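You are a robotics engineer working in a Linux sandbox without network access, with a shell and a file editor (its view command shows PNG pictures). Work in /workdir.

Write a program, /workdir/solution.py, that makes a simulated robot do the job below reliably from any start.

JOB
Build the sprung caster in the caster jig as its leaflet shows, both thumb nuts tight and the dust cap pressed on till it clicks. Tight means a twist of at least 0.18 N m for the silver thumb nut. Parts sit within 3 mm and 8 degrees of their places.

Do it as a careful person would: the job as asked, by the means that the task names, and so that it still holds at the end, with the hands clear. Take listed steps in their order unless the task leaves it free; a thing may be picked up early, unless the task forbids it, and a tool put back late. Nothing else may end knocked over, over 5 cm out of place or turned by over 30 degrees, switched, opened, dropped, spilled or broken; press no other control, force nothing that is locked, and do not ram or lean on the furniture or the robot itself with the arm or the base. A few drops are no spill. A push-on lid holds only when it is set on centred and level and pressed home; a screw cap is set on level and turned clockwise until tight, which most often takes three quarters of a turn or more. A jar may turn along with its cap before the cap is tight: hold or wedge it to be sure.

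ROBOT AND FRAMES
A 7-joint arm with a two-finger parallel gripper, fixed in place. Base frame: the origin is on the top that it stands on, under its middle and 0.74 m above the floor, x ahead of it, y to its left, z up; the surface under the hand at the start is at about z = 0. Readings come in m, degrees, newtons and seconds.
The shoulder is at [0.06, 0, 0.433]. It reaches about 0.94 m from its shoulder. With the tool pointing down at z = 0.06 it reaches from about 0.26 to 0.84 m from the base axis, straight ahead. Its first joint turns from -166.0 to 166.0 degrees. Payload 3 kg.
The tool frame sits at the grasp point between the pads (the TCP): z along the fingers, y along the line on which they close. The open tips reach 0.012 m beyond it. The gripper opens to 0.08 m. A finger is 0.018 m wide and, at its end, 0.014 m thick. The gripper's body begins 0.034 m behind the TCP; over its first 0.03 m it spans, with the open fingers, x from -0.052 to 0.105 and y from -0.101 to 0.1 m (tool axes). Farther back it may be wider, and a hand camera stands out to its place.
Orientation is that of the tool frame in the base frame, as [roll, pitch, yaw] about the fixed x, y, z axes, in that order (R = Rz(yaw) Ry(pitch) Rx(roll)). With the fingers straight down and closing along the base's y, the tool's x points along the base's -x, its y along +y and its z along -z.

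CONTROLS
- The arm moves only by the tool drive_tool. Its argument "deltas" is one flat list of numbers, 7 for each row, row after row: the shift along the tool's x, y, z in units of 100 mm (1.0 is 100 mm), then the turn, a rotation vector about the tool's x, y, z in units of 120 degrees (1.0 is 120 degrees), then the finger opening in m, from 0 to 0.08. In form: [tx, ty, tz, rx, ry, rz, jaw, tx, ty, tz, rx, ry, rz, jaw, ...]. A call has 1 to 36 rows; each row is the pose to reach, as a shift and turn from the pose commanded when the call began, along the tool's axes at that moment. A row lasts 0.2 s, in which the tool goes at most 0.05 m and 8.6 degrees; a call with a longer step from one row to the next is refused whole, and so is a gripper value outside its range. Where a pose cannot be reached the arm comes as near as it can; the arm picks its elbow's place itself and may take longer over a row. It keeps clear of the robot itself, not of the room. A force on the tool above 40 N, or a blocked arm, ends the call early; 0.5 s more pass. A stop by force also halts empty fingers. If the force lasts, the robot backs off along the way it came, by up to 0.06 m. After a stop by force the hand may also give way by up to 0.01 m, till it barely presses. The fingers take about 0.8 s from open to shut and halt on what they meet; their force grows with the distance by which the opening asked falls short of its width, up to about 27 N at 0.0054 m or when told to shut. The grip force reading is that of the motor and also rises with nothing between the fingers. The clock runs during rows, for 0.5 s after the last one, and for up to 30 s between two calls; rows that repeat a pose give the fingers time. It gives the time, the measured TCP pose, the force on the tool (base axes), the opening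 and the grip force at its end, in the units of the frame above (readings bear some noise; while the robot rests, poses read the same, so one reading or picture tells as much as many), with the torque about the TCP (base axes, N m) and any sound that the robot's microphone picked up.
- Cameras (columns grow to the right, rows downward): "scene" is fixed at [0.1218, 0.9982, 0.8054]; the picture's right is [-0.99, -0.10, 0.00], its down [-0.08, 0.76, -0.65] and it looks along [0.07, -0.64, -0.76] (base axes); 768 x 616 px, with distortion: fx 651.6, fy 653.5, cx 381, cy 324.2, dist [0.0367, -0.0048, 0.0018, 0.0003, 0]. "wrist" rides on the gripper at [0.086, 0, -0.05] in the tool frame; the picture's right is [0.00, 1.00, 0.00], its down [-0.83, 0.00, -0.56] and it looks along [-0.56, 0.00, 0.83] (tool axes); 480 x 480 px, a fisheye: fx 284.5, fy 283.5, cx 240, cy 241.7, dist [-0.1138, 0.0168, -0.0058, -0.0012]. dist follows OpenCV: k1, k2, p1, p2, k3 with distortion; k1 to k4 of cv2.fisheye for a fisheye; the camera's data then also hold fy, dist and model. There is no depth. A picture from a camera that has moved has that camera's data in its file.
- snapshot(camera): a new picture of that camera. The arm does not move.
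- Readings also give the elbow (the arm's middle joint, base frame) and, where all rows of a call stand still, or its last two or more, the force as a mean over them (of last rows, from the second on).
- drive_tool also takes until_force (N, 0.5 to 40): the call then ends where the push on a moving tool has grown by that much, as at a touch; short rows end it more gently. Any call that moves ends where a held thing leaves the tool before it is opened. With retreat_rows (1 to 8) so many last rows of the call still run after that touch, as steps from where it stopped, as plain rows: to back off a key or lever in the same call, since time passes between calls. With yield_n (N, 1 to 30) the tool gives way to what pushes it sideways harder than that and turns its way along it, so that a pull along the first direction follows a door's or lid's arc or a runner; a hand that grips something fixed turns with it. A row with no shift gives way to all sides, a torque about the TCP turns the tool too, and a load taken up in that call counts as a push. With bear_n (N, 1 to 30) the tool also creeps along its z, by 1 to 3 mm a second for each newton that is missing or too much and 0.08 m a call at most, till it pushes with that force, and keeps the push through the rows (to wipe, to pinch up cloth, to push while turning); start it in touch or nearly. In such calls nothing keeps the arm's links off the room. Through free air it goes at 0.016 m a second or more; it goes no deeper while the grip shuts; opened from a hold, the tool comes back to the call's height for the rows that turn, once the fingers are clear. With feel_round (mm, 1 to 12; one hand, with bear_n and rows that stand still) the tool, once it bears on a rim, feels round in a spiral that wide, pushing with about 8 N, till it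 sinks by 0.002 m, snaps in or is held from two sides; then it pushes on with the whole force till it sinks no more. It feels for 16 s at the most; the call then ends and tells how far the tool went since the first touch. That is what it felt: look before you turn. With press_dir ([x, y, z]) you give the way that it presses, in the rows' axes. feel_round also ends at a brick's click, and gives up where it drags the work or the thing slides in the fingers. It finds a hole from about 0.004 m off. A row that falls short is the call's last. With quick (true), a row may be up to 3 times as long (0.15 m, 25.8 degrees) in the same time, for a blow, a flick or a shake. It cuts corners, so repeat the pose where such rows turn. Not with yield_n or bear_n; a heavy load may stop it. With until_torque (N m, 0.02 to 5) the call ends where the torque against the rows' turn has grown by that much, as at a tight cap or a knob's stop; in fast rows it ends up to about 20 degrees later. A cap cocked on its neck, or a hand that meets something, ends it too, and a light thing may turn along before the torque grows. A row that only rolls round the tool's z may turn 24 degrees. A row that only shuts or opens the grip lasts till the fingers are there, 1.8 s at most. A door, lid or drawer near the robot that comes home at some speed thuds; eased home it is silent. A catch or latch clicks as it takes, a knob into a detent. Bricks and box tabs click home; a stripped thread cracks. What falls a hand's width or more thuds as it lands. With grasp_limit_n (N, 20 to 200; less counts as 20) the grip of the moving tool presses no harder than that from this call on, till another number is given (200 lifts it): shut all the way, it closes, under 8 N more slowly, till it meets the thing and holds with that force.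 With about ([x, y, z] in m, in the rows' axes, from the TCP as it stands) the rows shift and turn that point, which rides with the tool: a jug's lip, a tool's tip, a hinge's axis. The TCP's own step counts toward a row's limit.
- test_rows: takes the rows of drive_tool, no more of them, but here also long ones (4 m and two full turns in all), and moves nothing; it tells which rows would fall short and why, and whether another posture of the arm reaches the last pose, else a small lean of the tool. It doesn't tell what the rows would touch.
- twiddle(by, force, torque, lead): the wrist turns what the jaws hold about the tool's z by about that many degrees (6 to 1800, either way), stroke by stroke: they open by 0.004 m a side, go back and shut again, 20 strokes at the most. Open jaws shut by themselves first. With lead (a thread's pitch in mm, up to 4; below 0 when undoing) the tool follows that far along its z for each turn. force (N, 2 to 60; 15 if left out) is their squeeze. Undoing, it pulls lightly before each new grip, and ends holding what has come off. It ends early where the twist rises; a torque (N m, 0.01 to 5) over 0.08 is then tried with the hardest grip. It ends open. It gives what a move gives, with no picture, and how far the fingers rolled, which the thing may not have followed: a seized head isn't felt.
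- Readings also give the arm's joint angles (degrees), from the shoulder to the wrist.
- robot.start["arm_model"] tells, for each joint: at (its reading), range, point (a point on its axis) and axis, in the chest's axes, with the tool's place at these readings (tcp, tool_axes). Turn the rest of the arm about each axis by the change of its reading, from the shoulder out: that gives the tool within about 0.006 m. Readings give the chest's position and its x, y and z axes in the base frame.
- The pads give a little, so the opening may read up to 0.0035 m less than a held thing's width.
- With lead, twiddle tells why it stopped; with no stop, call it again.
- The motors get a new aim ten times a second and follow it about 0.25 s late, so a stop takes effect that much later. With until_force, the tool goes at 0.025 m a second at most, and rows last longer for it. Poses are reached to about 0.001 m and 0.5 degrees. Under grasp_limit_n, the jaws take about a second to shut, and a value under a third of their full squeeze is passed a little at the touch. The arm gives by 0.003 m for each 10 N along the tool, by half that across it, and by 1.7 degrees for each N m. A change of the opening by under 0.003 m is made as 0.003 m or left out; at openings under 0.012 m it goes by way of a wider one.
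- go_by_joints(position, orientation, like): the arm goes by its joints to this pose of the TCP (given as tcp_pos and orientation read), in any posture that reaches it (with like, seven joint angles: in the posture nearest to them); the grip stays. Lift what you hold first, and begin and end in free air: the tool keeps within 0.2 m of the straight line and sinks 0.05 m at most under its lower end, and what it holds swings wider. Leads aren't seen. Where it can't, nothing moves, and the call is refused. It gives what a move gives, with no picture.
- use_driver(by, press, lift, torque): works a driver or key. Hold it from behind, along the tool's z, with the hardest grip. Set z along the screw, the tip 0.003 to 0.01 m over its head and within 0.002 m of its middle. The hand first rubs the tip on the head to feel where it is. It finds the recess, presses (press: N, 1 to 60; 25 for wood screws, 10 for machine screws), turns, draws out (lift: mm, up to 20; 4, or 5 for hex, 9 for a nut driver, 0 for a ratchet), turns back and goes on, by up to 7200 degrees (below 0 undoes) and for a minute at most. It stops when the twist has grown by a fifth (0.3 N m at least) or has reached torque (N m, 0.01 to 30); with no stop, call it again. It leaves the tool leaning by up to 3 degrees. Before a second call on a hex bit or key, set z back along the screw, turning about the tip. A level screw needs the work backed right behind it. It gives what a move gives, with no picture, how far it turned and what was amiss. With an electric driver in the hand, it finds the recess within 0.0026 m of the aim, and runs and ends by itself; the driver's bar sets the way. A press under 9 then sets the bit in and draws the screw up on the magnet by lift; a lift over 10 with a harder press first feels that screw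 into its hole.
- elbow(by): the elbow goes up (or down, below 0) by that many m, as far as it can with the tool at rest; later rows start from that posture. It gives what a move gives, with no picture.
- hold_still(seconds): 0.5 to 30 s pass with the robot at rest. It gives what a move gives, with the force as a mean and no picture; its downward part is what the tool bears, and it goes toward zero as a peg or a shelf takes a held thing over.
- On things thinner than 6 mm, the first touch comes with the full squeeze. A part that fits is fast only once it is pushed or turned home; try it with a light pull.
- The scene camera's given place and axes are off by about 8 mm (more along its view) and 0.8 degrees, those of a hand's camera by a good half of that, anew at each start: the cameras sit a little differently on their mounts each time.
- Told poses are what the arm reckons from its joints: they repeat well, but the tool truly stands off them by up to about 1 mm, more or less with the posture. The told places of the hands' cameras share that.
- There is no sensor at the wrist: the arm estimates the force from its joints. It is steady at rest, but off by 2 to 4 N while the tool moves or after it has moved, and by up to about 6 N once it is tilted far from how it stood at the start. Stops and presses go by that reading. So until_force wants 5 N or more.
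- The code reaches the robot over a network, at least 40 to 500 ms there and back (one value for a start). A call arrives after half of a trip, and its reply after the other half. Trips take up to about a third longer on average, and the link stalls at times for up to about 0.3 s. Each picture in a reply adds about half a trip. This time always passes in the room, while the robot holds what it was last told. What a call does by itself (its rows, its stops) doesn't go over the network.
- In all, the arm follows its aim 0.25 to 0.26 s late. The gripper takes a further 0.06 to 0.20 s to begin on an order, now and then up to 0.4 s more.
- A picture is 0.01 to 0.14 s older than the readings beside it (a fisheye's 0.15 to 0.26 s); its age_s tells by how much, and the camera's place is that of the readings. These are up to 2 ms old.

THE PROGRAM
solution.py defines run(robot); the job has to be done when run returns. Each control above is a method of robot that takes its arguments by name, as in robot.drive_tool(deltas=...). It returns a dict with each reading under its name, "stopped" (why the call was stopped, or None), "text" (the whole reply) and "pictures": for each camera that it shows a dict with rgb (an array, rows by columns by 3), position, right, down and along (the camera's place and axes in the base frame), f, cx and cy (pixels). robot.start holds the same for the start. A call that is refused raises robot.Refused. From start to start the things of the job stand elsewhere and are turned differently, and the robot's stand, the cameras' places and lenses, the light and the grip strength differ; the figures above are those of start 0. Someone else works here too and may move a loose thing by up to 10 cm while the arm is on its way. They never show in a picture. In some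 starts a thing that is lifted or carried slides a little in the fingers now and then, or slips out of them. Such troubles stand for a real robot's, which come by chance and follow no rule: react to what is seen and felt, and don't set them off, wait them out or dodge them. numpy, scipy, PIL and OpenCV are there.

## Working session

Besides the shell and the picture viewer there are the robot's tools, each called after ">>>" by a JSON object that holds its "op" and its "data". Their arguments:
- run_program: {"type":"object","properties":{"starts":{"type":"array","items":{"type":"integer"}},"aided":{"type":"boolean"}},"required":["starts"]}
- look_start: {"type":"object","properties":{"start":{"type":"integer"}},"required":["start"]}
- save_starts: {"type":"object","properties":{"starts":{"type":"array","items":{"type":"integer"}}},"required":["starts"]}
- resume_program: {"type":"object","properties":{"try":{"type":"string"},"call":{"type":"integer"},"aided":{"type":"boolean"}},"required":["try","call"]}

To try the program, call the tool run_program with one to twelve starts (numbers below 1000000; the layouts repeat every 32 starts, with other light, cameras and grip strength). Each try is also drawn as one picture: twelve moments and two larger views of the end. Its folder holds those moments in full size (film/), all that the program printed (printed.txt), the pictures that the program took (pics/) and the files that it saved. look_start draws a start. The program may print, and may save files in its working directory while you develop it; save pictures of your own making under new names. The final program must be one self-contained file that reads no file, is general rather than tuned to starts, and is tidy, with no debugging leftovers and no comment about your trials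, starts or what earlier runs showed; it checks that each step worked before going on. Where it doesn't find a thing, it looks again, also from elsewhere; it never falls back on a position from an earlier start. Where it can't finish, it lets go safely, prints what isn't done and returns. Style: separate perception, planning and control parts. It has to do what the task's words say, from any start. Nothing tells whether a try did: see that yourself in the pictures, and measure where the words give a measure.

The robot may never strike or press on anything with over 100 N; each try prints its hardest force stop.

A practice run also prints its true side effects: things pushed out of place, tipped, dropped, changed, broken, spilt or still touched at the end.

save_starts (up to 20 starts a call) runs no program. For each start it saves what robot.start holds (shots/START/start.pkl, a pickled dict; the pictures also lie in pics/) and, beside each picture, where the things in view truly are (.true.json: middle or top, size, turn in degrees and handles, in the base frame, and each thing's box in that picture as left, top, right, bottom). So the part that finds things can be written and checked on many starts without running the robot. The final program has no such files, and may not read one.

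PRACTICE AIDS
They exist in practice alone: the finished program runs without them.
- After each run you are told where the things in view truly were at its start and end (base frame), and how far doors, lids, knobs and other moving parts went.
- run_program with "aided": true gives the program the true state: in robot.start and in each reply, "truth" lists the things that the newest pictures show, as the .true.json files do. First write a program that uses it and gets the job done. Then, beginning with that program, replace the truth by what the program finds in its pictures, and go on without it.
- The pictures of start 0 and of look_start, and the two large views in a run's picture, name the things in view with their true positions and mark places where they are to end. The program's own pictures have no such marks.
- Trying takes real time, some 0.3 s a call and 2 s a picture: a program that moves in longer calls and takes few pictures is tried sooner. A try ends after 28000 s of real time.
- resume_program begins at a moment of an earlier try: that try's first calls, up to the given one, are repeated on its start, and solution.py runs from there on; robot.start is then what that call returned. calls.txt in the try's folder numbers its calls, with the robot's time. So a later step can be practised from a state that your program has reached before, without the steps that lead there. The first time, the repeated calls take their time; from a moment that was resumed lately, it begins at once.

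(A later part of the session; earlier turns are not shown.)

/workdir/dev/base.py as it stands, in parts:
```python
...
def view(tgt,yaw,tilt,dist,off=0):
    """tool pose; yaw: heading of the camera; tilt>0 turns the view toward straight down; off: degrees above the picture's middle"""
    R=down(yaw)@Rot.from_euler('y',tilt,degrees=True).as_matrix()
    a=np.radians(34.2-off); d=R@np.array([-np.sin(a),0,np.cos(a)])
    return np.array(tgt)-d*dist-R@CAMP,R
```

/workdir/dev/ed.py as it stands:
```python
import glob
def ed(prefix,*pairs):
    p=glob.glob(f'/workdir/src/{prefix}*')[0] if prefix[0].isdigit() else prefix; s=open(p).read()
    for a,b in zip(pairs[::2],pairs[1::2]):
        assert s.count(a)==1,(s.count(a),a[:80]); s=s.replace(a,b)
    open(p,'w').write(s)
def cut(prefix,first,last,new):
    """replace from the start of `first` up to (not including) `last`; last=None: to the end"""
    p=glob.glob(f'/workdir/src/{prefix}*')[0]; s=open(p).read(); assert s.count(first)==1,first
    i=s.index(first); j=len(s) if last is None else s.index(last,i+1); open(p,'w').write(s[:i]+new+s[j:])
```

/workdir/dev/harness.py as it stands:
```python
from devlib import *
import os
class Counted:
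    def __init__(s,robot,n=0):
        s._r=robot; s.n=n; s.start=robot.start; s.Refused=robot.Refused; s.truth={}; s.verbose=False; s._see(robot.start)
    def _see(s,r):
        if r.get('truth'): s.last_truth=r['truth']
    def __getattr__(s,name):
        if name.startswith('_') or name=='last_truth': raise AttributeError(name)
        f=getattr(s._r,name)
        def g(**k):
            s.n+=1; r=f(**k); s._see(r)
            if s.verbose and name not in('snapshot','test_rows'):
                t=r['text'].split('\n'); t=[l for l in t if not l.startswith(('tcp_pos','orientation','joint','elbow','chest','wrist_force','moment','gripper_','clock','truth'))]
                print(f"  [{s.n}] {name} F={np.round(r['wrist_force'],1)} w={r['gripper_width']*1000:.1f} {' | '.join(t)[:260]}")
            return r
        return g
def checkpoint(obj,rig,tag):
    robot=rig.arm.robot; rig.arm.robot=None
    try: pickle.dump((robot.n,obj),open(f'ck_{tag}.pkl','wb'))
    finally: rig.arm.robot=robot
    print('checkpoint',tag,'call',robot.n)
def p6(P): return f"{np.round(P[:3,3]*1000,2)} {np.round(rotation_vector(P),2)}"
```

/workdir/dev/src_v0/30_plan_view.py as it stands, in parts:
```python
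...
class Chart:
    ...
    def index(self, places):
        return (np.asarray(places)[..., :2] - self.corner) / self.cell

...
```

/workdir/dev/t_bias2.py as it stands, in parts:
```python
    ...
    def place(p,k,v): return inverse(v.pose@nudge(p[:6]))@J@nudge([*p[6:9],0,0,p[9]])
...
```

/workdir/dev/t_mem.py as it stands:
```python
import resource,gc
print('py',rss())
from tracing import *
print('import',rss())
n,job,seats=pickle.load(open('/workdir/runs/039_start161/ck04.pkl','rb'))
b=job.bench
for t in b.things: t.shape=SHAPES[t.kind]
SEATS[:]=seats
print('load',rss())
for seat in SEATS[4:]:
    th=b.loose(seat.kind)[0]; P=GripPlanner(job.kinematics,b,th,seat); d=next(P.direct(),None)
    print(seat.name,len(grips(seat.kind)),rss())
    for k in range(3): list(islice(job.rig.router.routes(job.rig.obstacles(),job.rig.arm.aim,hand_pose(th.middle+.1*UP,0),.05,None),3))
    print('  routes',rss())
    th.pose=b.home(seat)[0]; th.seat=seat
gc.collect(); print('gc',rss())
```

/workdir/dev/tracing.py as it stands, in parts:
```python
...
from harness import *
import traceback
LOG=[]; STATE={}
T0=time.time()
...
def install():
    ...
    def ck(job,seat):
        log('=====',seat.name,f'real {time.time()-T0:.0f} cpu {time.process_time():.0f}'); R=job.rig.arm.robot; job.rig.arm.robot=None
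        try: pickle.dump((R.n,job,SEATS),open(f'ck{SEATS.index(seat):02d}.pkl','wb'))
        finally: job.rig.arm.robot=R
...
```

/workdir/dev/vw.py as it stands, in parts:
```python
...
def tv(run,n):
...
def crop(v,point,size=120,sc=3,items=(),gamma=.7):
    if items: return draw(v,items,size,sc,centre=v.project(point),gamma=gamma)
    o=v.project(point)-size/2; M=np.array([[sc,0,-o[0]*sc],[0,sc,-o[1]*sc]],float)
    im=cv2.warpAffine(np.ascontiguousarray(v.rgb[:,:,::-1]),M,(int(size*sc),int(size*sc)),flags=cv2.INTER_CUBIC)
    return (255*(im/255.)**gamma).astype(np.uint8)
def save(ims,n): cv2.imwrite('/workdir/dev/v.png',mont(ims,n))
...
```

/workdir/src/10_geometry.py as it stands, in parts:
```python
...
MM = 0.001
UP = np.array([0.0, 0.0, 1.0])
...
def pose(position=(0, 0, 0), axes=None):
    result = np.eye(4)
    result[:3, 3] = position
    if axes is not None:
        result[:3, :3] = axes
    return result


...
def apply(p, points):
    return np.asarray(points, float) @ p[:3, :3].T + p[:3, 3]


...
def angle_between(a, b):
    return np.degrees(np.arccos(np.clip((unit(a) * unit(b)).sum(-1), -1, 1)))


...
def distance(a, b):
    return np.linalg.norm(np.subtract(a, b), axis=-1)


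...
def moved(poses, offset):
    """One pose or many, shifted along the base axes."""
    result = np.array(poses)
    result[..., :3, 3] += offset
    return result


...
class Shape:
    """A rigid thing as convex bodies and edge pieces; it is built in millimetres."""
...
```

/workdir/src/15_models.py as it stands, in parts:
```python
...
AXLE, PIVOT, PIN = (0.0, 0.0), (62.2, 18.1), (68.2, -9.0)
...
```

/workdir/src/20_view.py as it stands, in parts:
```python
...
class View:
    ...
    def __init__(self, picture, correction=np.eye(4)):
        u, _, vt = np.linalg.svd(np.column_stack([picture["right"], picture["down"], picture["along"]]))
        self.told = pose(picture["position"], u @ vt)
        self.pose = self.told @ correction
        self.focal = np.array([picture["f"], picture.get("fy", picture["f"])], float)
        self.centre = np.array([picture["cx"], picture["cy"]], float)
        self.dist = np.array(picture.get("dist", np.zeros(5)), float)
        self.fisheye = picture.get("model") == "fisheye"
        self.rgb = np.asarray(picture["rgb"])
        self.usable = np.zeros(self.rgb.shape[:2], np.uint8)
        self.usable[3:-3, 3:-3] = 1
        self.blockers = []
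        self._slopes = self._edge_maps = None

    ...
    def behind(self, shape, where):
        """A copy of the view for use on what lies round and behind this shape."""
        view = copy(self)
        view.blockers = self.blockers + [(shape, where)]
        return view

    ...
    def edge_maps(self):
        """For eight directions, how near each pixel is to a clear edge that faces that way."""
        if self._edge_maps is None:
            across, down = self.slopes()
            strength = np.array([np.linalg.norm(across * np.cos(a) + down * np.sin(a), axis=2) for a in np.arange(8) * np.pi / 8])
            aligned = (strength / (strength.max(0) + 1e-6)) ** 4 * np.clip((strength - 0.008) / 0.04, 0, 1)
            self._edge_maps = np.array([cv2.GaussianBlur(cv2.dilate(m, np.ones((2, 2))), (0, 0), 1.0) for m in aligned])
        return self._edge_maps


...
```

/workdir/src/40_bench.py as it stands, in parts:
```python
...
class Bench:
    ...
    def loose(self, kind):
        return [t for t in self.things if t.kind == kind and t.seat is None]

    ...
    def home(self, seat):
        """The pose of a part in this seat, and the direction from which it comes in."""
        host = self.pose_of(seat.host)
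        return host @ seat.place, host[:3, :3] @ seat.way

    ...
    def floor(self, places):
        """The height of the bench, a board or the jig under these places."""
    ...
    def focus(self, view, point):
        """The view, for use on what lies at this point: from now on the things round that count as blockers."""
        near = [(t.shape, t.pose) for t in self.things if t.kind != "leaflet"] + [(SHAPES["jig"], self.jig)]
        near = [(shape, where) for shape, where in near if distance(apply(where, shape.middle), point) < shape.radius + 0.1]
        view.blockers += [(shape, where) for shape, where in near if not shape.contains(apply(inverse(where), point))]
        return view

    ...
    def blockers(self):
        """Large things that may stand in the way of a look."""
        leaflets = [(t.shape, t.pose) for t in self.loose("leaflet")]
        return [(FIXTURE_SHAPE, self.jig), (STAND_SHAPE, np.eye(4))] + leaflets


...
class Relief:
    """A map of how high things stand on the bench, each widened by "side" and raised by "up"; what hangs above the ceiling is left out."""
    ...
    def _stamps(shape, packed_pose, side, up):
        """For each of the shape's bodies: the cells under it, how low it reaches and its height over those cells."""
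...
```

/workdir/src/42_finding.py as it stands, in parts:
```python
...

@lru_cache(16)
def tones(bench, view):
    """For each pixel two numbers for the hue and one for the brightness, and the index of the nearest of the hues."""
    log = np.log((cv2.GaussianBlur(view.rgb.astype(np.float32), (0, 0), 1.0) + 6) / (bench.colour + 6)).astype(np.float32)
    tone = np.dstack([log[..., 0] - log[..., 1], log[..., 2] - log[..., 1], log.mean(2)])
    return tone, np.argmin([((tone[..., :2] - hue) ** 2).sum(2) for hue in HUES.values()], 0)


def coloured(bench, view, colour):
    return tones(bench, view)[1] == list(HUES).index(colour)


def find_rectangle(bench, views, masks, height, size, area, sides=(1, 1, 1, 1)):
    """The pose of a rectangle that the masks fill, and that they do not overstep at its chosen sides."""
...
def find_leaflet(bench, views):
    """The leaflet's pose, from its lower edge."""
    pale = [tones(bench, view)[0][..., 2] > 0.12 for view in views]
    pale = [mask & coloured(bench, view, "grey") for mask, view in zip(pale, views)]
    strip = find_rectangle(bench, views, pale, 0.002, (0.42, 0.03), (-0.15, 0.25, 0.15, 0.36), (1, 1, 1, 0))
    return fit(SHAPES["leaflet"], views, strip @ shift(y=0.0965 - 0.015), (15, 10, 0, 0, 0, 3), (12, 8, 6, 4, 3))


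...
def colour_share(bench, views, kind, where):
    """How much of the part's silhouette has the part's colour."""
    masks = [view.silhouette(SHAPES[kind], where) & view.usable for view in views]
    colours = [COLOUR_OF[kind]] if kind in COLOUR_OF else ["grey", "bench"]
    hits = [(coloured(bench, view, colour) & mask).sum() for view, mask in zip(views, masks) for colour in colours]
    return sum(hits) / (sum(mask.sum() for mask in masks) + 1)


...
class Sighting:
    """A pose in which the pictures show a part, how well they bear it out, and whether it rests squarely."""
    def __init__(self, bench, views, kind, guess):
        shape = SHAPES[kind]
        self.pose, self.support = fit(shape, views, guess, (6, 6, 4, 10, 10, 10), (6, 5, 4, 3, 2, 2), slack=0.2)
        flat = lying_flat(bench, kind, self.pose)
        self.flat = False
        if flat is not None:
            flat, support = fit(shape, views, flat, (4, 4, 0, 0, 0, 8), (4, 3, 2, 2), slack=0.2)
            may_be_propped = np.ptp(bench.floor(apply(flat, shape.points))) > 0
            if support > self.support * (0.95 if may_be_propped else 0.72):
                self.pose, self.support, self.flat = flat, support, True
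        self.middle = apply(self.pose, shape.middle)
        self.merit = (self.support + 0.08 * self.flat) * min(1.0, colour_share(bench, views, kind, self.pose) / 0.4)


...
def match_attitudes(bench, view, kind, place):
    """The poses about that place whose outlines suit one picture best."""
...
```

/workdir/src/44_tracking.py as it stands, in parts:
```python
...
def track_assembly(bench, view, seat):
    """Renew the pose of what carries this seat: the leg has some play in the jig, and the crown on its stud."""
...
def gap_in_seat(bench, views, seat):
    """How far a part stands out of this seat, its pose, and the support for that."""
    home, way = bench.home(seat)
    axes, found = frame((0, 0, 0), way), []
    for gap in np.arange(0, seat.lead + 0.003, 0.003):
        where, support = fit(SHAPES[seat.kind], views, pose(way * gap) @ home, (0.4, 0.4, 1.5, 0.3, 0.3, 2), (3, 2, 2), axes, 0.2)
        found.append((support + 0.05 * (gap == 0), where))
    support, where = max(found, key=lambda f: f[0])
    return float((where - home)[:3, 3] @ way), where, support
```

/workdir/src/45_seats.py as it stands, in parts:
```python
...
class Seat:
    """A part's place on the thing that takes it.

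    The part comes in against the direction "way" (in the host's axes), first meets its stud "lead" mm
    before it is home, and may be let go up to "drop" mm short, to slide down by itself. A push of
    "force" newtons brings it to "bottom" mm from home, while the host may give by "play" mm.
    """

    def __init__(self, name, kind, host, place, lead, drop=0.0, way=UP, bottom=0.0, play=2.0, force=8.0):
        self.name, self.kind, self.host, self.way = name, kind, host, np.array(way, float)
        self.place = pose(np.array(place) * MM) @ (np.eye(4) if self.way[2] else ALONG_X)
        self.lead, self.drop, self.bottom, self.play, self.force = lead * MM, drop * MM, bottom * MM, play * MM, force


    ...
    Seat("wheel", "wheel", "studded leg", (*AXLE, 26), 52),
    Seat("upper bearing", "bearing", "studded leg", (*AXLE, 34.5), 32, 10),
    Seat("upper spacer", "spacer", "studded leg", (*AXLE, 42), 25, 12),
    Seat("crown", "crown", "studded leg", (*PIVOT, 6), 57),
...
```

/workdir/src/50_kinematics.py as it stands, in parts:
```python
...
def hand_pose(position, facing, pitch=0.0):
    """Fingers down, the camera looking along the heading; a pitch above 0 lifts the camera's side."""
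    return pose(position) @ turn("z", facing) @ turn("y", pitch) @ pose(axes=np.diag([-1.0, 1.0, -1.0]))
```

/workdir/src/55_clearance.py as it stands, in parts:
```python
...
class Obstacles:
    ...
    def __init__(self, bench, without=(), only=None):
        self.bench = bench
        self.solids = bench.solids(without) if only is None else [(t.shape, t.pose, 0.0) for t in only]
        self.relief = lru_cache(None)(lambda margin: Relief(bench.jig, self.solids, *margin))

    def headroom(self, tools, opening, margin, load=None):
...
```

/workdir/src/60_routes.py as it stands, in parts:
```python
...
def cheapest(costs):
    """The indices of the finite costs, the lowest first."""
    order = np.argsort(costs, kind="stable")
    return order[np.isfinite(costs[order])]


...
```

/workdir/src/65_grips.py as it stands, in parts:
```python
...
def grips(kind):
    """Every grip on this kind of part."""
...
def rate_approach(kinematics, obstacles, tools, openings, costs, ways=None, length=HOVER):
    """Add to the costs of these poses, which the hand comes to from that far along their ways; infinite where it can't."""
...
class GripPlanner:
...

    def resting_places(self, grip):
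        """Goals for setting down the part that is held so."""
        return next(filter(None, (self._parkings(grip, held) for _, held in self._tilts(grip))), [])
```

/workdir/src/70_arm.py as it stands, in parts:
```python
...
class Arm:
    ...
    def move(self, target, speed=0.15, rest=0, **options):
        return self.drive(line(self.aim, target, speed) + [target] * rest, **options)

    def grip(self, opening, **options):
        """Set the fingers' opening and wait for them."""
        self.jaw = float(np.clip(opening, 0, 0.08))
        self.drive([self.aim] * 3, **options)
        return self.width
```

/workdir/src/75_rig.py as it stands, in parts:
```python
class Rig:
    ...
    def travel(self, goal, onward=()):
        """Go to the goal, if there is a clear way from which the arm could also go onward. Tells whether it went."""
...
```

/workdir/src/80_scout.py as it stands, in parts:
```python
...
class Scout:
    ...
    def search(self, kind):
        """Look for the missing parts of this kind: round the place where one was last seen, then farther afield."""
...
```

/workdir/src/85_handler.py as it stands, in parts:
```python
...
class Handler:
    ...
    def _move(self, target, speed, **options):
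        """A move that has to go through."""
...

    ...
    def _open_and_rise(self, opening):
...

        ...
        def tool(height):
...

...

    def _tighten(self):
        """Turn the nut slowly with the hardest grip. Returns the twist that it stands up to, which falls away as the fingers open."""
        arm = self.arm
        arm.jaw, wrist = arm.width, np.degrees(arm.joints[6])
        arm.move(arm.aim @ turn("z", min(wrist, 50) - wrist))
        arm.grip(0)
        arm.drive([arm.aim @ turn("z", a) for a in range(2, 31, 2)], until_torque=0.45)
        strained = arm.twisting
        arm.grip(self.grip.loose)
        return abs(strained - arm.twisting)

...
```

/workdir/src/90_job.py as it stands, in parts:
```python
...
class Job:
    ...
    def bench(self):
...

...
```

View /workdir/dev/v.png

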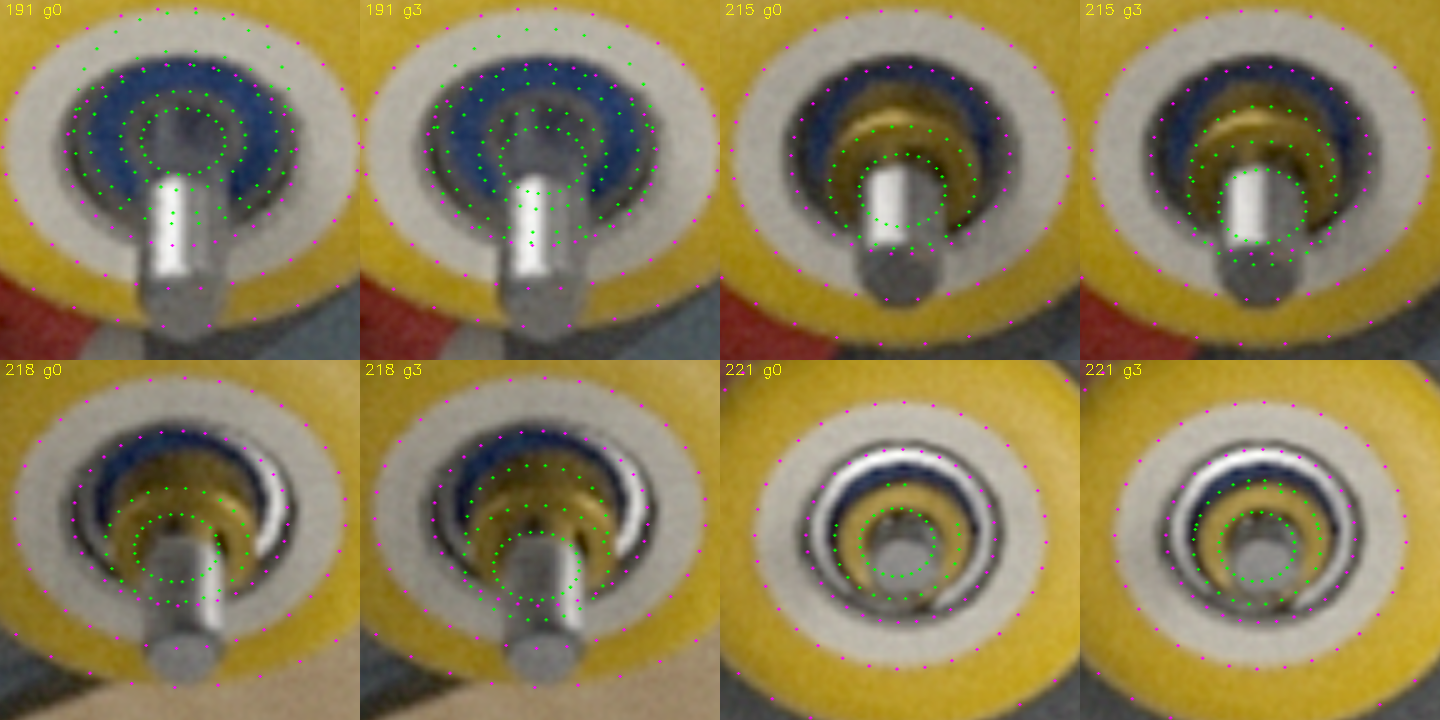

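```bash
cd /workdir/dev; F="grep -v -e ]\ track\  -e track_in_hand -e track_board"; W=170 ./lg 039_start163 '===== upper bearing' 40 | grep -v -e track_board; for s in 161 163 164 168 178 184; do echo "== $s"; grep -e '!!' -e ' False' -e 'NO WAY' -e '\] drive' -e posture -e _feel -e test_rows ../runs/039_start$s/log.txt | grep -v 'steady False' | cut -c1-170 | head -12; done
```

```text
[173 t315] ===== upper bearing real 1760 cpu 222
[176 t356] track bearing v176 True d[0.3 0. -0.] r[0.1 0. -0.1] s0.89 
[176 t356] inspect bearing v176 d[0.3 -0.6 -0.] r[0.1 0. -0.1] at [782.3 262.5 21.5] steady True s0.87 (16s)
[179 t361] track bearing v176,179 True d[-0.4 -0.2 -0.5] r[0.1 0.1 -0.3] s0.48 
[182 t365] track bearing v176,179,182 True d[-0. 0. 0.1] r[0.2 0. 0.3] s0.64 
[184 t367] track_in_hand v184 d[-0.3 -0.2 -0.] r[-0.1 -0. 0.1] s0.55 
[184 t367] grasp bearing True style ('across', -10, 11.5) w20.4 twist -51 lean 10 (12s)
[188 t372] drive stopped in row 4: the held thing left the tool; the commanded pose is F[0.1 -1.5 0.5] w0.0 {}  
[188 t372] travel !! the arm stopped on its way: stopped in row 4: the held thing left the tool; the commanded pose is now the measured one
[188 t372] _check_hold !! the bearing has slipped out of the fingers
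[200 t381] sightings bearing [(0.86, [748.0, 280.0, 14.0])] 
[206 t389] inspect bearing v203,206 d[0.4 0.1 0.] r[-0. 0. -0.7] at [748. 280.6 13.5] steady True s0.87 
[206 t389] search bearing (20s)
[209 t392] track bearing v209 True d[-0. 0.1 -0.] r[0. 0. -0.] s0.93 
[209 t392] inspect bearing v209 d[0.3 -0.3 -0.] r[0. 0. -0.] at [748.2 280.3 13.5] steady True s0.91 
[212 t398] track bearing v209,212 True d[-0.3 0.2 -0.5] r[-0. 0. 0.7] s0.66 
[215 t402] track bearing v209,212,215 True d[-0.3 0. 0.4] r[0.1 0.2 0.8] s0.58 
[217 t404] track_in_hand v217 d[-0.4 -0.2 -0.] r[-0.2 0. 0.] s0.62 
[217 t404] grasp bearing True style ('across', 0, 10) w20.6 twist -35 lean 0 (10s)
[222 t410] _look_at_load v222 d[0. 0.4 0.2] r[-0.1 0.2 0.] s0.81 
[222 t410] track_assembly v222 d[-0.1 -0.1 -0.] r[-0. 0. 0.] T 
[226 t418] push upper bearing True gap 9.3 short 10 twist 28 F[-3.2 0. 1.4] 
[230 t422] track_assembly v230 d[0.1 0.3 0.] r[-0. 0. 0.] T 
[230 t422] gap_in_seat upper bearing v230 gap -0.0 d[0.2 -0.2 -0.] r[-0. 0. -0.1] s0.77 
[230 t422] ===== upper spacer real 1844 cpu 230
[233 t426] track spacer v233 True d[0.3 0. 0.] r[0. -0. -0.] s0.75 
[233 t426] inspect spacer v233 d[0.2 -0. 0.] r[0. -0. -0.1] at [733. 311.6 22.] steady True s0.75 
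[236 t429] track spacer v233,236 True d[0. -0. -0.2] r[0.1 -0. -0.1] s0.83 
[239 t433] track spacer v233,236,239 True d[-0.1 -0.1 0.3] r[0.1 -0.2 -0.5] s0.79 
[241 t435] track_in_hand v241 d[-0.1 0.5 -0.] r[-0.1 -0. 0.] s0.75 
[241 t435] grasp spacer True style ('across', 0, 8) w14.0 twist 32 lean 0 (9s)
[246 t441] _look_at_load v246 d[0. 0.2 0.5] r[-0. 0. 0.] s0.79 
[246 t441] track_assembly v246 d[-0.1 -0.2 -0.] r[-0. 0. -0.] T 
[250 t449] push upper spacer True gap 3.9 short 4 twist 30 F[-2.4 0.3 2.5] (8s)
== 161
[18 t19] change_posture [  9.  18. -24. 173. -37. -27.   1.] -> [-58.  28.  59. 173.  39. -28. -65.] 
[37 t48] change_posture [ -53.  -20.  -38.  167.  -24.   31. -102.] -> [ -83.  -17.   -3.  168.   -2.   28. -118.] 
[41 t54] change_posture [ -44.   10.   29.  137.   -9.   34. -109.] -> [ -14.    9.    0.  137.    0.   34. -116.] 
[45 t60] change_posture [  14.   11.   27.  136.   -9.   35. -109.] -> [  39.   10.    2.  136.   -1.   35. -115.] 
[49 t81] change_posture [-32. -14. -25. 167. -18.  16.  12.] -> [-52. -12.  -2. 168.  -1.  15.   0.] (15s)
[56 t96] change_posture [  4.  51.  31. 103. -41.  38.  32.] -> [ 34.  44.   0. 105.  -0.  30.   8.] 
[153 t224] test_rows [  1.  13.  14. 174. -70.  15.  26.] 24 row 23 (row 23: the arm would meet the robot's body; short by 0.022 m and 0.0 degrees; another posture of the
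[157 t235] change_posture [ -73.   20.   66.  171.  -28.   35. -145.] -> [   2.    5.    9.  172.   17.   33. -176.] 
[174 t260] drive stopped in row 10: the force on the tool changed by as much as was ask F[-0.2  1.9 -1.3] w57.0 {'until_force': 8.0}  [] (12s)
[198 t354] drive stopped in row 8: the force on the tool changed by as much as was aske F[-1.4  1.   1.1] w20.7 {'until_force': 8.0}  [] 
[206 t365] change_posture [ 51.  47. -26. 100.  30.  40. -22.] -> [ 26.  43.   0. 101.  -0.  36.  -4.] 
== 163
[21 t20] change_posture [ 12.  28.   9. 133. -45.  34. -32.] -> [ 40.  28. -16. 135. -25.  27. -46.] 
[40 t48] change_posture [ 33. -16.  22. 163.  -4.  36. -60.] -> [ 57. -15.  -4. 163. -17.  38. -51.] 
[68 t107] drive stopped in row 10: the force on the tool changed by as much as was ask F[-3.1 -1.5  5.6] w72.0 {'until_force': 8.0}  [] 
[76 t117] change_posture [ 40.  58. -28.  79.  30.  50.  34.] -> [20. 54. -1. 80.  0. 46. 49.] 
[152 t224] change_posture [ 14.  29.  14. 147. -55.   8. -45.] -> [ 37.  27.   2. 152.  -4.   2. -85.] 
[188 t372] drive stopped in row 4: the held thing left the tool; the commanded pose is  F[ 0.1 -1.5  0.5] w0.0 {}  [] 
[188 t372] travel !! the arm stopped on its way: stopped in row 4: the held thing left the tool; the commanded pose is now the measured one
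[188 t372] _check_hold !! the bearing has slipped out of the fingers
== 164
[18 t20] change_posture [ 27.  18. -17. 168. -38. -22.   3.] -> [ -5.  17.  22. 171.  -4. -20. -27.] 
[31 t36] change_posture [ 22.  16.  24. 125. -22.  47. -50.] -> [ 52.  15.  -7. 125. -11.  44. -58.] 
[35 t42] change_posture [  9. -26. -35. 168. -35.  44. -37.] -> [-16. -22.  -7. 169. -18.  39. -49.] 
[60 t96] track nut v51,54,57,60 False d[0. 0. 0.] r[-0.  0.  0.] s0.27 
[63 t100] grasp !! the nut is not where it was
[63 t100] _put_aside !! the nut is not where it was
[85 t136] drive stopped in row 9: the force on the tool changed by as much as was aske F[ 1.7 -0.5  0.3] w34.3 {'until_force': 8.0}  [] 
[184 t309] drive stopped in row 9: the force on the tool changed by as much as was aske F[-0.2 -0.5  0.2] w56.9 {'until_force': 8.0}  [] 
[219 t357] change_posture [  3.   7.  28. 157. -10.  17. -94.] -> [  32.    6.    2.  158.   -0.   17. -102.] 
== 168
[24 t26] change_posture [ -6.  34.  28. 125. -34.  28. -95.] -> [  26.   30.   -0.  126.    0.   24. -119.] 
[239 t358] drive stopped in row 9: the force on the tool changed by as much as was aske F[1.2 0.6 3.4] w13.5 {'until_force': 8.0}  [] (1868s)
[239 t358] push upper spacer False gap 26.5 short 4 twist 16 F[1.2 0.6 3.4] (1868s)
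== 178
[30 t42] change_posture [ 58.  30.  23. 103. -25.  55. -51.] -> [ 83.  28.  -6. 104.  -8.  52. -61.] 
[63 t106] drive stopped in row 9: the force on the tool changed by as much as was aske F[-0.5 -0.8 -1.5] w34.4 {'until_force': 8.0}  [] 
[63 t106] push studded leg False gap 6.4 short 0 twist 43 F[-0.5 -0.8 -1.5] 
[64 t124] _feel True gap 0.6 d[-1.4 -0.2 -6.1] r[ 0.2  0.4 -0.6] wrist_force: [-1.9, -1.3, 7.2] | mean force: [-1.18, -0.99, 5.01] | the tool went since the first touch: 
[89 t166] drive stopped in row 6: the force on the tool changed by as much as was aske F[-0.2 -0.3  2. ] w13.8 {'until_force': 8.0}  [] 
[148 t267] change_posture [  84.   27.  -19.  161.  -53.  -11. -112.] -> [  80.   25.  -10.  165.  -26.  -10. -135.] 
[165 t329] drive stopped in row 10: the force on the tool changed by as much as was ask F[-0.3 -2.4  0.9] w57.2 {'until_force': 8.0}  [] 
== 184
[21 t20] change_posture [ 11.  21.   4. 146. -48.  28. -26.] -> [ 40.  22. -21. 148. -29.  22. -39.] 
[31 t33] change_posture [  5.  15.  21. 126. -20.  46. -52.] -> [ 30.  14.  -5. 126. -11.  44. -58.] 
[35 t40] change_posture [ -7. -18. -34. 162. -30.  41. -41.] -> [-32. -16.  -6. 163. -18.  38. -50.] 
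[45 t56] change_posture [ 19. -13.  35. 158.  -3.  36. -61.] -> [ 56. -10.  -4. 158. -17.  38. -51.] 
[50 t79] change_posture [-137.  -67.   69.  174.   59.   77.  -42.] -> [-137.  -67.   69.  174.   59.   77.  -42.] (14s)
[54 t90] change_posture [-84. -70. 110. 160. 102.  64.  -7.] -> [ -8.  14.   3. 168.   4.  -2.  48.] 
[72 t112] drive stopped in row 9: the force on the tool changed by as much as was aske F[-0.5  0.6  0.7] w24.8 {'until_force': 6}  [] 
[98 t149] drive stopped in row 10: the force on the tool changed by as much as was ask F[1.4 1.7 1.6] w34.4 {'until_force': 8.0}  [] 
```

```bash
cd /workdir/dev; cat > e1.py <<'E'
from ed import *
ed('55','''        self.relief = lru_cache(None)(lambda margin: Relief(bench.jig, self.solids, *margin))
''','''        self._reliefs = {}

    def relief(self, margin):
        if margin not in self._reliefs:
            self._reliefs[margin] = Relief(self.bench.jig, self.solids, *margin)
        return self._reliefs[margin]
''')
ed('42','''@lru_cache(16)
def tones(bench, view):
    """For each pixel two numbers for the hue and one for the brightness, and the index of the nearest of the hues."""
    log = np.log((cv2.GaussianBlur(view.rgb.astype(np.float32), (0, 0), 1.0) + 6) / (bench.colour + 6)).astype(np.float32)
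    tone = np.dstack([log[..., 0] - log[..., 1], log[..., 2] - log[..., 1], log.mean(2)])
    return tone, np.argmin([((tone[..., :2] - hue) ** 2).sum(2) for hue in HUES.values()], 0)


def coloured(bench, view, colour):
    return tones(bench, view)[1] == list(HUES).index(colour)
''','''def tones(bench, view):
    """For each pixel whether it is paler than the bench, and the index of the nearest of the hues."""
    if view.tones is None:
        log = np.log((cv2.GaussianBlur(view.rgb.astype(np.float32), (0, 0), 1.0) + 6) / (bench.colour + 6))
        hues = log[..., ::2] - log[..., 1:2]
        view.tones = log.mean(2) > 0.12, np.argmin([((hues - hue) ** 2).sum(2) for hue in HUES.values()], 0).astype(np.uint8)
    return view.tones


def coloured(bench, view, colour):
    return tones(bench, view)[1] == list(HUES).index(colour)
''','''    pale = [tones(bench, view)[0][..., 2] > 0.12 for view in views]
    pale = [mask & coloured(bench, view, "grey") for mask, view in zip(pale, views)]
''','''    pale = [tones(bench, view)[0] & coloured(bench, view, "grey") for view in views]
''')
ed('20','self._slopes = self._edge_maps = None','self._slopes = self._edge_maps = self.tones = None',
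'''            self._edge_maps = np.array([cv2.GaussianBlur(cv2.dilate(m, np.ones((2, 2))), (0, 0), 1.0) for m in aligned])
''','''            spread = [cv2.GaussianBlur(cv2.dilate(m, np.ones((2, 2))), (0, 0), 1.0) for m in aligned]
            self._edge_maps = np.array(spread, np.float32)
''')
ed('/workdir/dev/tracing.py',"cpu {time.process_time():.0f}'); R=job","cpu {time.process_time():.0f} peak {resource.getrusage(0).ru_maxrss//1024}MB'); R=job","import traceback\n","import traceback,resource\n")
E
python e1.py; grep -n "tones(" ../src/*.py; cat >> t_mem.py <<'E'
print(Relief._stamps.cache_info())
Relief._stamps.cache_clear(); gc.collect(); print('stamps',rss())
grips.cache_clear(); gc.collect(); print('grips',rss())
E
python t_mem.py | tail -12; cat t_survey.py | head -30
```

```text
../src/42_finding.py:19:def tones(bench, view):
../src/42_finding.py:29:    return tones(bench, view)[1] == list(HUES).index(colour)
../src/42_finding.py:49:    pale = [tones(bench, view)[0] & coloured(bench, view, "grey") for view in views]
axle nut 4536 (130, 175)
  routes (130, 175)
pivot nut 4536 (130, 175)
  routes (130, 175)
barrel 1872 (160, 175)
  routes (159, 178)
dust cap 1872 (160, 178)
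  routes (160, 179)
gc (160, 179)
CacheInfo(hits=2578, misses=120, maxsize=200, currsize=120)
stamps (160, 179)
grips (160, 179)
from data import *
ns=[int(a) for a in sys.argv[1:]] or list(surveys())
for n in ns:
    b,V,C,T,_=load_survey(n); t0=time.time(); th=truth_things(T)
    b.colour=bench_colour(b,V); out=f'{n}:'
    def err(k,P):
        c=[t for t in T if KINDS.get(t['name'])==k]
        if not c: return 'no truth'
        t=c[0]; return f"{(P[:2,3]-t['centre'][:2])*1000} {(heading(P[:3,0])-t['yaw']+180)%360-180:.1f}"
    np.set_printoptions(precision=1)
    P,s=find_leaflet(b,V); out+=f' leaflet {err("leaflet",P)} {s:.2f}'; b.things.append(Thing('leaflet',P))
    for v in V: v.blockers.append((SHAPES['leaflet'],P))
    for k in KIT:
        P,s=find_board(b,V,k); out+=f' | {k[:4]} {err(k,P)} {s:.2f}'
        b.things+=[Thing(k,P)]+[Thing(a,P@p) for a,p in KIT[k]]
    print(out,f'{time.time()-t0:.1f}s')
    for k,cnt in (('wheel',1),('bumper',1),('studded leg',1),('nut',2)):
        t0=time.time(); P=likely_places(b,V,k,WORK_AREA); W=np.zeros(len(P)); out=f'    {k} {len(P)}'
        for j,(p,w) in enumerate(zip(P[:cnt+(2 if k=='nut' else 0)],W)):
            f=examine(b,V,k,p); m=p if f is None else f.middle
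            t=min((t for t in T if KINDS.get(t['name'])==k),key=lambda t:distance(t['centre'],m))
            d=(m-t['centre'])*1000
            out+=f" | {w:.2f} "+("None " if f is None else f"{f.merit:.2f}{'F' if f.flat else '-'} ")+(f"{d}"+(f" t{angle_between(f.pose[:3,2],UP):.0f}/{t['tilt']}" if f else '') if np.linalg.norm(d)<15 else f'FALSE {(apply(inverse(b.jig),m)[:2]*1000).round()}')
            if j<cnt and f is not None: b.things.append(Thing(k,f.pose))
        if k=='nut' or f is None or f.merit<.6 or 'FALSE' in out or np.linalg.norm(d)>3.5: print(out,f'{time.time()-t0:.0f}s')
```

```bash
cd /workdir/dev; cat > t_present.py <<'E'
from vw import *
import re
rows={}
for d in sorted(glob.glob('/workdir/runs/03[89]_start*')):
    run=d.split('/')[-1]; seat=None; seen=set()
    for l in open(d+'/log.txt'):
        m=re.search(r'===== (.*) real',l)
        if m: seat=next(s for s in SEATS if s.name==m[1]); seen=set()
        m=re.search(r'_look_at_load v(\d+)',l); m2=re.search(r'gap_in_seat [a-z ]+ v(\d+) gap',l)
        if seat is None or not (m or m2): continue
        n=int((m or m2)[1])
        try: v=tv(run,n)
        except Exception as e: continue
        b=v.bench; H=b.home(seat)[0]
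        if seat.kind=='nut': H=moved(H,UP*.007)
        if m and distance(v.tool[:2,3],H[:2,3])>.06: continue
        if m: v.blockers.append((SHAPES[seat.kind],v.tool@v.meta['in_hand']))
        b.things=[t for t in b.things if t.seat is not None]
        track_assembly(b,v.behind(SHAPES[seat.kind],H) if m2 else copy(v).behind(Shape(),H),seat); b.focus(v,apply(H,SHAPES[seat.kind].middle))
        H=b.home(seat)[0]
        if seat.kind=='nut': H=moved(H,UP*.007)
        s=fit(SHAPES[seat.kind],[v],H,(.4,.4,.5,.3,.3,2),(3,2,2),slack=.2)[1]
        rows.setdefault(seat.name,([],[]))[bool(m2)].append(round(s,2))
for k,(a,p) in rows.items(): print(k,'absent',sorted(a),'present',sorted(p))
E
python t_present.py
```

```text
studded leg absent [0.28, 0.3, 0.3] present [0.71, 0.74, 0.75, 0.75, 0.76, 0.77, 0.78, 0.79]
lower spacer absent [0.1, 0.1, 0.11, 0.11, 0.13, 0.13, 0.2, 0.21] present [0.6, 0.61, 0.61, 0.62, 0.62, 0.64, 0.67, 0.74]
lower bearing absent [0.14, 0.15, 0.17, 0.17, 0.18, 0.2, 0.2, 0.2] present [0.65, 0.66, 0.66, 0.66, 0.67, 0.69, 0.7, 0.72]
crush tube absent [0.26, 0.4, 0.41, 0.41, 0.43, 0.44, 0.44, 0.46] present [0.56, 0.61, 0.62, 0.62, 0.62, 0.63, 0.67, 0.69]
wheel absent [0.09, 0.1, 0.11, 0.12, 0.12, 0.14, 0.17] present [0.62, 0.65, 0.67, 0.68, 0.68, 0.71, 0.71]
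upper bearing absent [0.23, 0.25, 0.25, 0.26, 0.27, 0.29, 0.3] present [0.29, 0.44, 0.61, 0.61, 0.64, 0.65, 0.72]
upper spacer absent [0.24, 0.3, 0.3, 0.3, 0.31, 0.33, 0.41] present [0.43, 0.59, 0.6, 0.6]
crown absent [0.15, 0.28] present [0.73, 0.74]
bumper absent [0.05, 0.06, 0.06, 0.06, 0.06, 0.06, 0.06, 0.07, 0.07, 0.07, 0.08] present [0.81, 0.86]
plain leg absent [0.14, 0.26] present [0.77, 0.77]
axle nut absent [0.08, 0.15] present [0.53, 0.61]
pivot nut absent [0.05, 0.17] present [0.6, 0.63]
barrel absent [0.09, 0.15] present [0.22, 0.71]
dust cap absent [0.59, 0.66] present [0.37]
```

```bash
cd /workdir/dev; W=200 ./lg 039_start164 'take_stock' 9; cat > a.py <<'E'
from vw import *
ims=[]; run='039_start164'
for n in (51,54,57,60):
    v=tv(run,n); b=v.bench; t=min(b.loose('nut'),key=lambda t:distance(t.middle,b.jig[:3,3]))
    ims.append(crop(v,t.middle,120,3)); ims.append(crop(v,t.middle,120,3,[(t.shape,t.pose)]))
save(ims[::2]+ims[1::2],4)
E
python a.py
```

```text
[48 t66] take_stock v27,30,34,38,41,44,48 leaflet [613.9 -156.9 131.6]; wide board [573.1 296.7 11.5]; narrow board [366. -60.7 11.5]; studded leg [728.7 386.4 31.4]; wheel [492.7 71.2 14.8]; bumper [
[54 t88] inspect nut v51,54 d[0.6 -0.4 -5.7] r[-6.5 -178.9 -0.2] at [435.3 28.6 2.2] tilt 1 steady False s0.63 (31s)
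[57 t91] track nut v51,54,57 True d[-0.3 0.1 -0.1] r[0.7 0.9 -0.6] s0.55 
[60 t96] track nut v51,54,57,60 False d[0. 0. 0.] r[-0. 0. 0.] s0.27 
[63 t100] grasp !! the nut is not where it was
[63 t100] _put_aside !! the nut is not where it was
[63 t100] ===== studded leg real 210 cpu 22
[69 t109] inspect studded leg v66,69 d[0.6 -0.6 0.] r[-0. -0. 0.1] at [729.2 385.8 31.4] steady True s0.77 (21s)
[72 t116] track studded leg v66,69,72 True d[-0.3 0. -0.3] r[0.1 0.1 0.] s0.72 
```

View /workdir/dev/v.png

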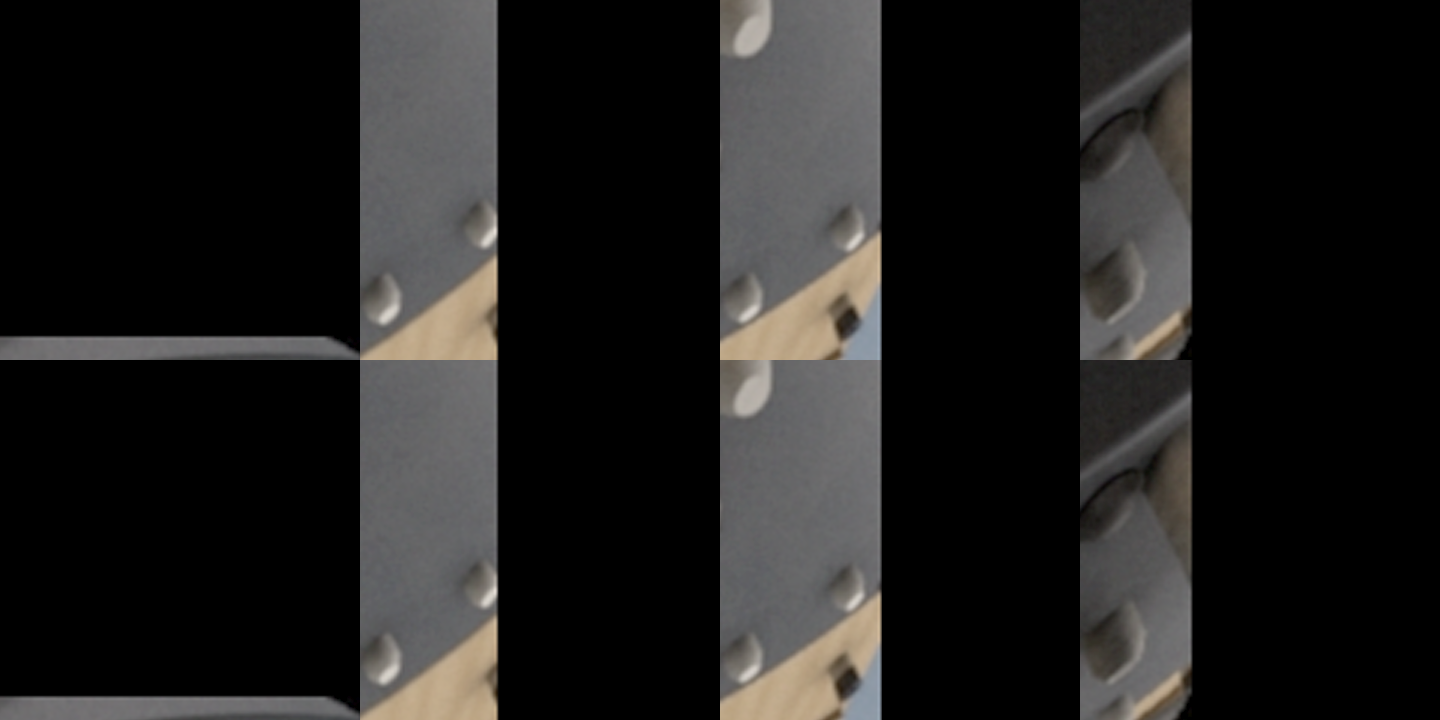

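```bash
cd /workdir/dev; grep take_stock ../runs/039_start164/log.txt | cut -c200-; cat > a.py <<'E'
from vw import *
ims=[]; run='039_start164'
for n in (51,54,57,60):
    v=tv(run,n); b=v.bench; t=min(b.loose('nut'),key=lambda t:distance(t.middle,[.435,.029,0]))
    ims.append(crop(v,t.middle,90,4)); ims.append(crop(v,t.middle,90,4,[(t.shape,t.pose)]))
save(ims[::2]+ims[1::2],4)
E
python a.py; sed -n 84,104p ../src/15_models.py
```

```text
 bumper [259.8  55.1  19.5]; nut [415.5 277.4   7.9]; nut [434.7  29.    7.9] (12s)


PEGS = {"wide board": [(-80, 70), (-25, 70), (-80, 0), (-25, 0), (62, -80), (12, 36)], "narrow board": [(62, 90)]}
RAILS = {"wide board": (-75, -13), "narrow board": (-20, 20)}


def board_shape(kind, length, width, ribs=()):
    shape = Shape().prism(rectangle(-length / 2, length / 2, -width / 2, width / 2, (24, 24)), 0, 10, creases=(0.3, 0.5))
    for x0, x1, y0, y1, top in [(x - 4, x + 4, -105, -45, 18) for x in RAILS[kind]] + list(ribs):
        shape.prism(rectangle(x0, x1, y0, y1, ((x1 - x0) // 4, (y1 - y0) // 4)), 10, top, weight=0.2)
    for centre in PEGS[kind]:
        shape.lathe([(6, 10, 0), (6, 18, 0.5)], centre, weight=0.5, count=12)
        shape.lathe([(2.6, 18, 0), (2.6, 23, 0.5)], centre, weight=0.3, count=8)
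    return shape


CAP_PROFILE = [(15.5, -9, 0.4), (16, -8.5, 0), (16, -1, 0), (16, 5.3, 0), (14.6, 8.2, 0), (12.3, 9.2, 0.1)]
SHAPES = {
    "jig": jig_shape(),
    "studded leg": studded_leg_shape(),
    "plain leg": plain_leg_shape(),
```

View /workdir/dev/v.png

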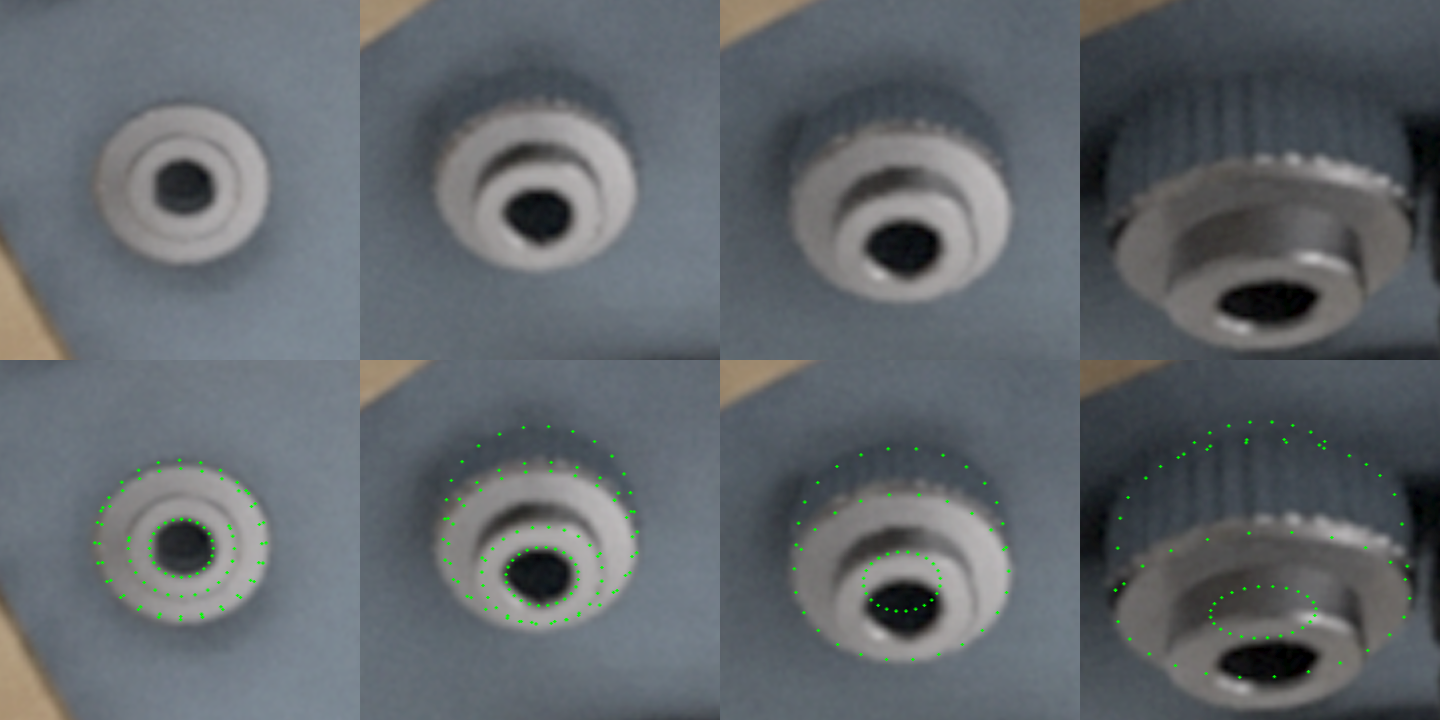

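```bash
cd /workdir/dev; cat > e1.py <<'E'
from ed import *
ed('42','''        self.merit = (self.support + 0.08 * self.flat) * min(1.0, colour_share(bench, views, kind, self.pose) / 0.4)
''','''        outline = apply(self.pose, shape.points)
        sunk = bench.floor(outline).min() - outline[:, 2].min()
        self.merit = (self.support + 0.08 * self.flat) * min(1.0, colour_share(bench, views, kind, self.pose) / 0.4)
        self.merit *= np.interp(sunk, (0.002, 0.012), (1, 0.3))
''')
ed('45','''    "force" newtons brings it to "bottom" mm from home, while the host may give by "play" mm.
    """

    def __init__(self, name, kind, host, place, lead, drop=0.0, way=UP, bottom=0.0, play=2.0, force=8.0):
''','''    "force" newtons brings it to "bottom" mm from home, while the host may give by "play" mm.
    A ring that may stick is pressed down afterwards, till the fingertips are "top" mm above its place.
    """

    def __init__(self, name, kind, host, place, lead, drop=0.0, way=UP, bottom=0.0, play=2.0, force=8.0, top=0.0):
''','''        self.lead, self.drop, self.bottom, self.play, self.force = lead * MM, drop * MM, bottom * MM, play * MM, force
''','''        self.lead, self.drop, self.bottom, self.play, self.top = np.array([lead, drop, bottom, play, top]) * MM
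        self.force = force
''','(*AXLE, 34.5), 32, 10)','(*AXLE, 34.5), 32, 10, top=6.5)','(*AXLE, 42), 25, 12)','(*AXLE, 42), 25, 12, top=4)')
ed('44','support + 0.05 * (gap == 0)','support + 0.1 * (gap == 0)')
ed('44','''        found.append((support + 0.1 * (gap == 0), where))
    support, where = max(found, key=lambda f: f[0])
''','''        found.append((support + 0.1 * (gap == 0), where, support))
    _, where, support = max(found, key=lambda f: f[0])
''')
ed('65','''    def resting_places(self, grip):''','''    def tamping_tools(self):
        """Upright poses of the tool with the fingertips on the seated ring, the best first."""
        top = apply(self.bench.home(self.seat)[0], UP * self.seat.top)
        tools = np.array([hand_pose(top + UP * FINGER_TIP, facing) for facing in range(0, 360, 15)])
        return tools[cheapest(rate_approach(self.kinematics, self.others, moved(tools, 0.003 * UP), 0.02, 0.0))]

    def resting_places(self, grip):''')
ed('85','''    def _tighten(self):''','''    def tamp(self, tools):
        """Press a ring down, with the fingers astride its stud. Returns how far it then stands out."""
        arm = self.arm
        arm.jaw = 0.02
        tool = next((tool for tool in tools[:6] if self.rig.travel(moved(tool, HOVER * UP), onward=[tool])), None)
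        if tool is None:
            return 0.0
        try:
            self._move(moved(tool, (self.short + 0.003) * UP), 0.05, rest=1)
            arm.grip(0.0105)
            for force in (10, 20):
                arm.move(moved(tool, -0.008 * UP), 0.004, until_force=force)
                if arm.tool[2, 3] < tool[2, 3] + 0.001:
                    break
            return arm.tool[2, 3] - tool[2, 3]
        finally:
            self._open_and_rise(0.02)

    def _tighten(self):''')
E
python e1.py; grep -n "0.012\b" ../src/15_models.py ../src/10_geometry.py; grep -n -B1 -A8 "def finger_blocks" ../src/15_models.py; cat > a.py <<'E'
from vw import *
run='039_start164'
V=[tv(run,n) for n in (51,54)]; b=V[0].bench; t=min(b.loose('nut'),key=lambda t:distance(t.middle,[.435,.029,0]))
V=[b.focus(v,t.middle) for v in V]
for s in [Sighting(b,V,'nut',t.pose)]+[Sighting(b,V,'nut',w) for v in V for w in match_attitudes(b,v,'nut',t.middle)]:
    print(round(s.support,2),round(s.merit,2),s.flat,(s.middle*1000).round(1),angle_between(s.pose[:3,2],UP).round())
E
python a.py; grep -n -A8 "def nut_shape" ../src/15_models.py
```

```text
168-
169:def finger_blocks(opening):
170-    half = opening / MM / 2
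171-    return [(x0, x1, *sorted((side * (half + y0), side * (half + y1))), z0, z1)
172-            for x0, x1, y0, y1, z0, z1 in FINGER for side in (-1, 1)]
173-
174-
175-def block_shape(blocks):
176-    shape = Shape()
177-    for x0, x1, y0, y1, z0, z1 in blocks:
0.6 0.68 True [435.3  28.7   7.9] 180.0
0.46 0.54 True [435.4  28.6   7.9] 0.0
0.6 0.68 True [435.3  28.7   7.9] 180.0
0.46 0.54 True [435.4  28.6   7.9] 0.0
0.6 0.68 True [435.3  28.6   7.9] 180.0
0.6 0.68 True [435.3  28.7   7.9] 180.0
0.7 0.51 False [435.   28.7   2.2] 1.0
74:def nut_shape():
75-    shape = Shape().lathe([(7.3, -8, 0.5), (7.3, -5, 0), (7.3, -2, 0.3)])
76-    shape.lathe([(11.6, -2.3, 0.3), (12.3, -1.4, 0.2), (12.3, 3, 0), (12.25, 7.7, 0.8)])
77-    return shape.mark(circle(4.4), 7.7).mark(circle(4.4), -8, -1)
78-
79-
80-def wheel_shape():
81-    half = [(21.7, 14.8), (25.8, 12), (28.6, 7)]
82-    profile = [(r, -z, 0) for r, z in half] + [(29, 0, 0)] + [(r, z, 0) for r, z in half[::-1]]
```

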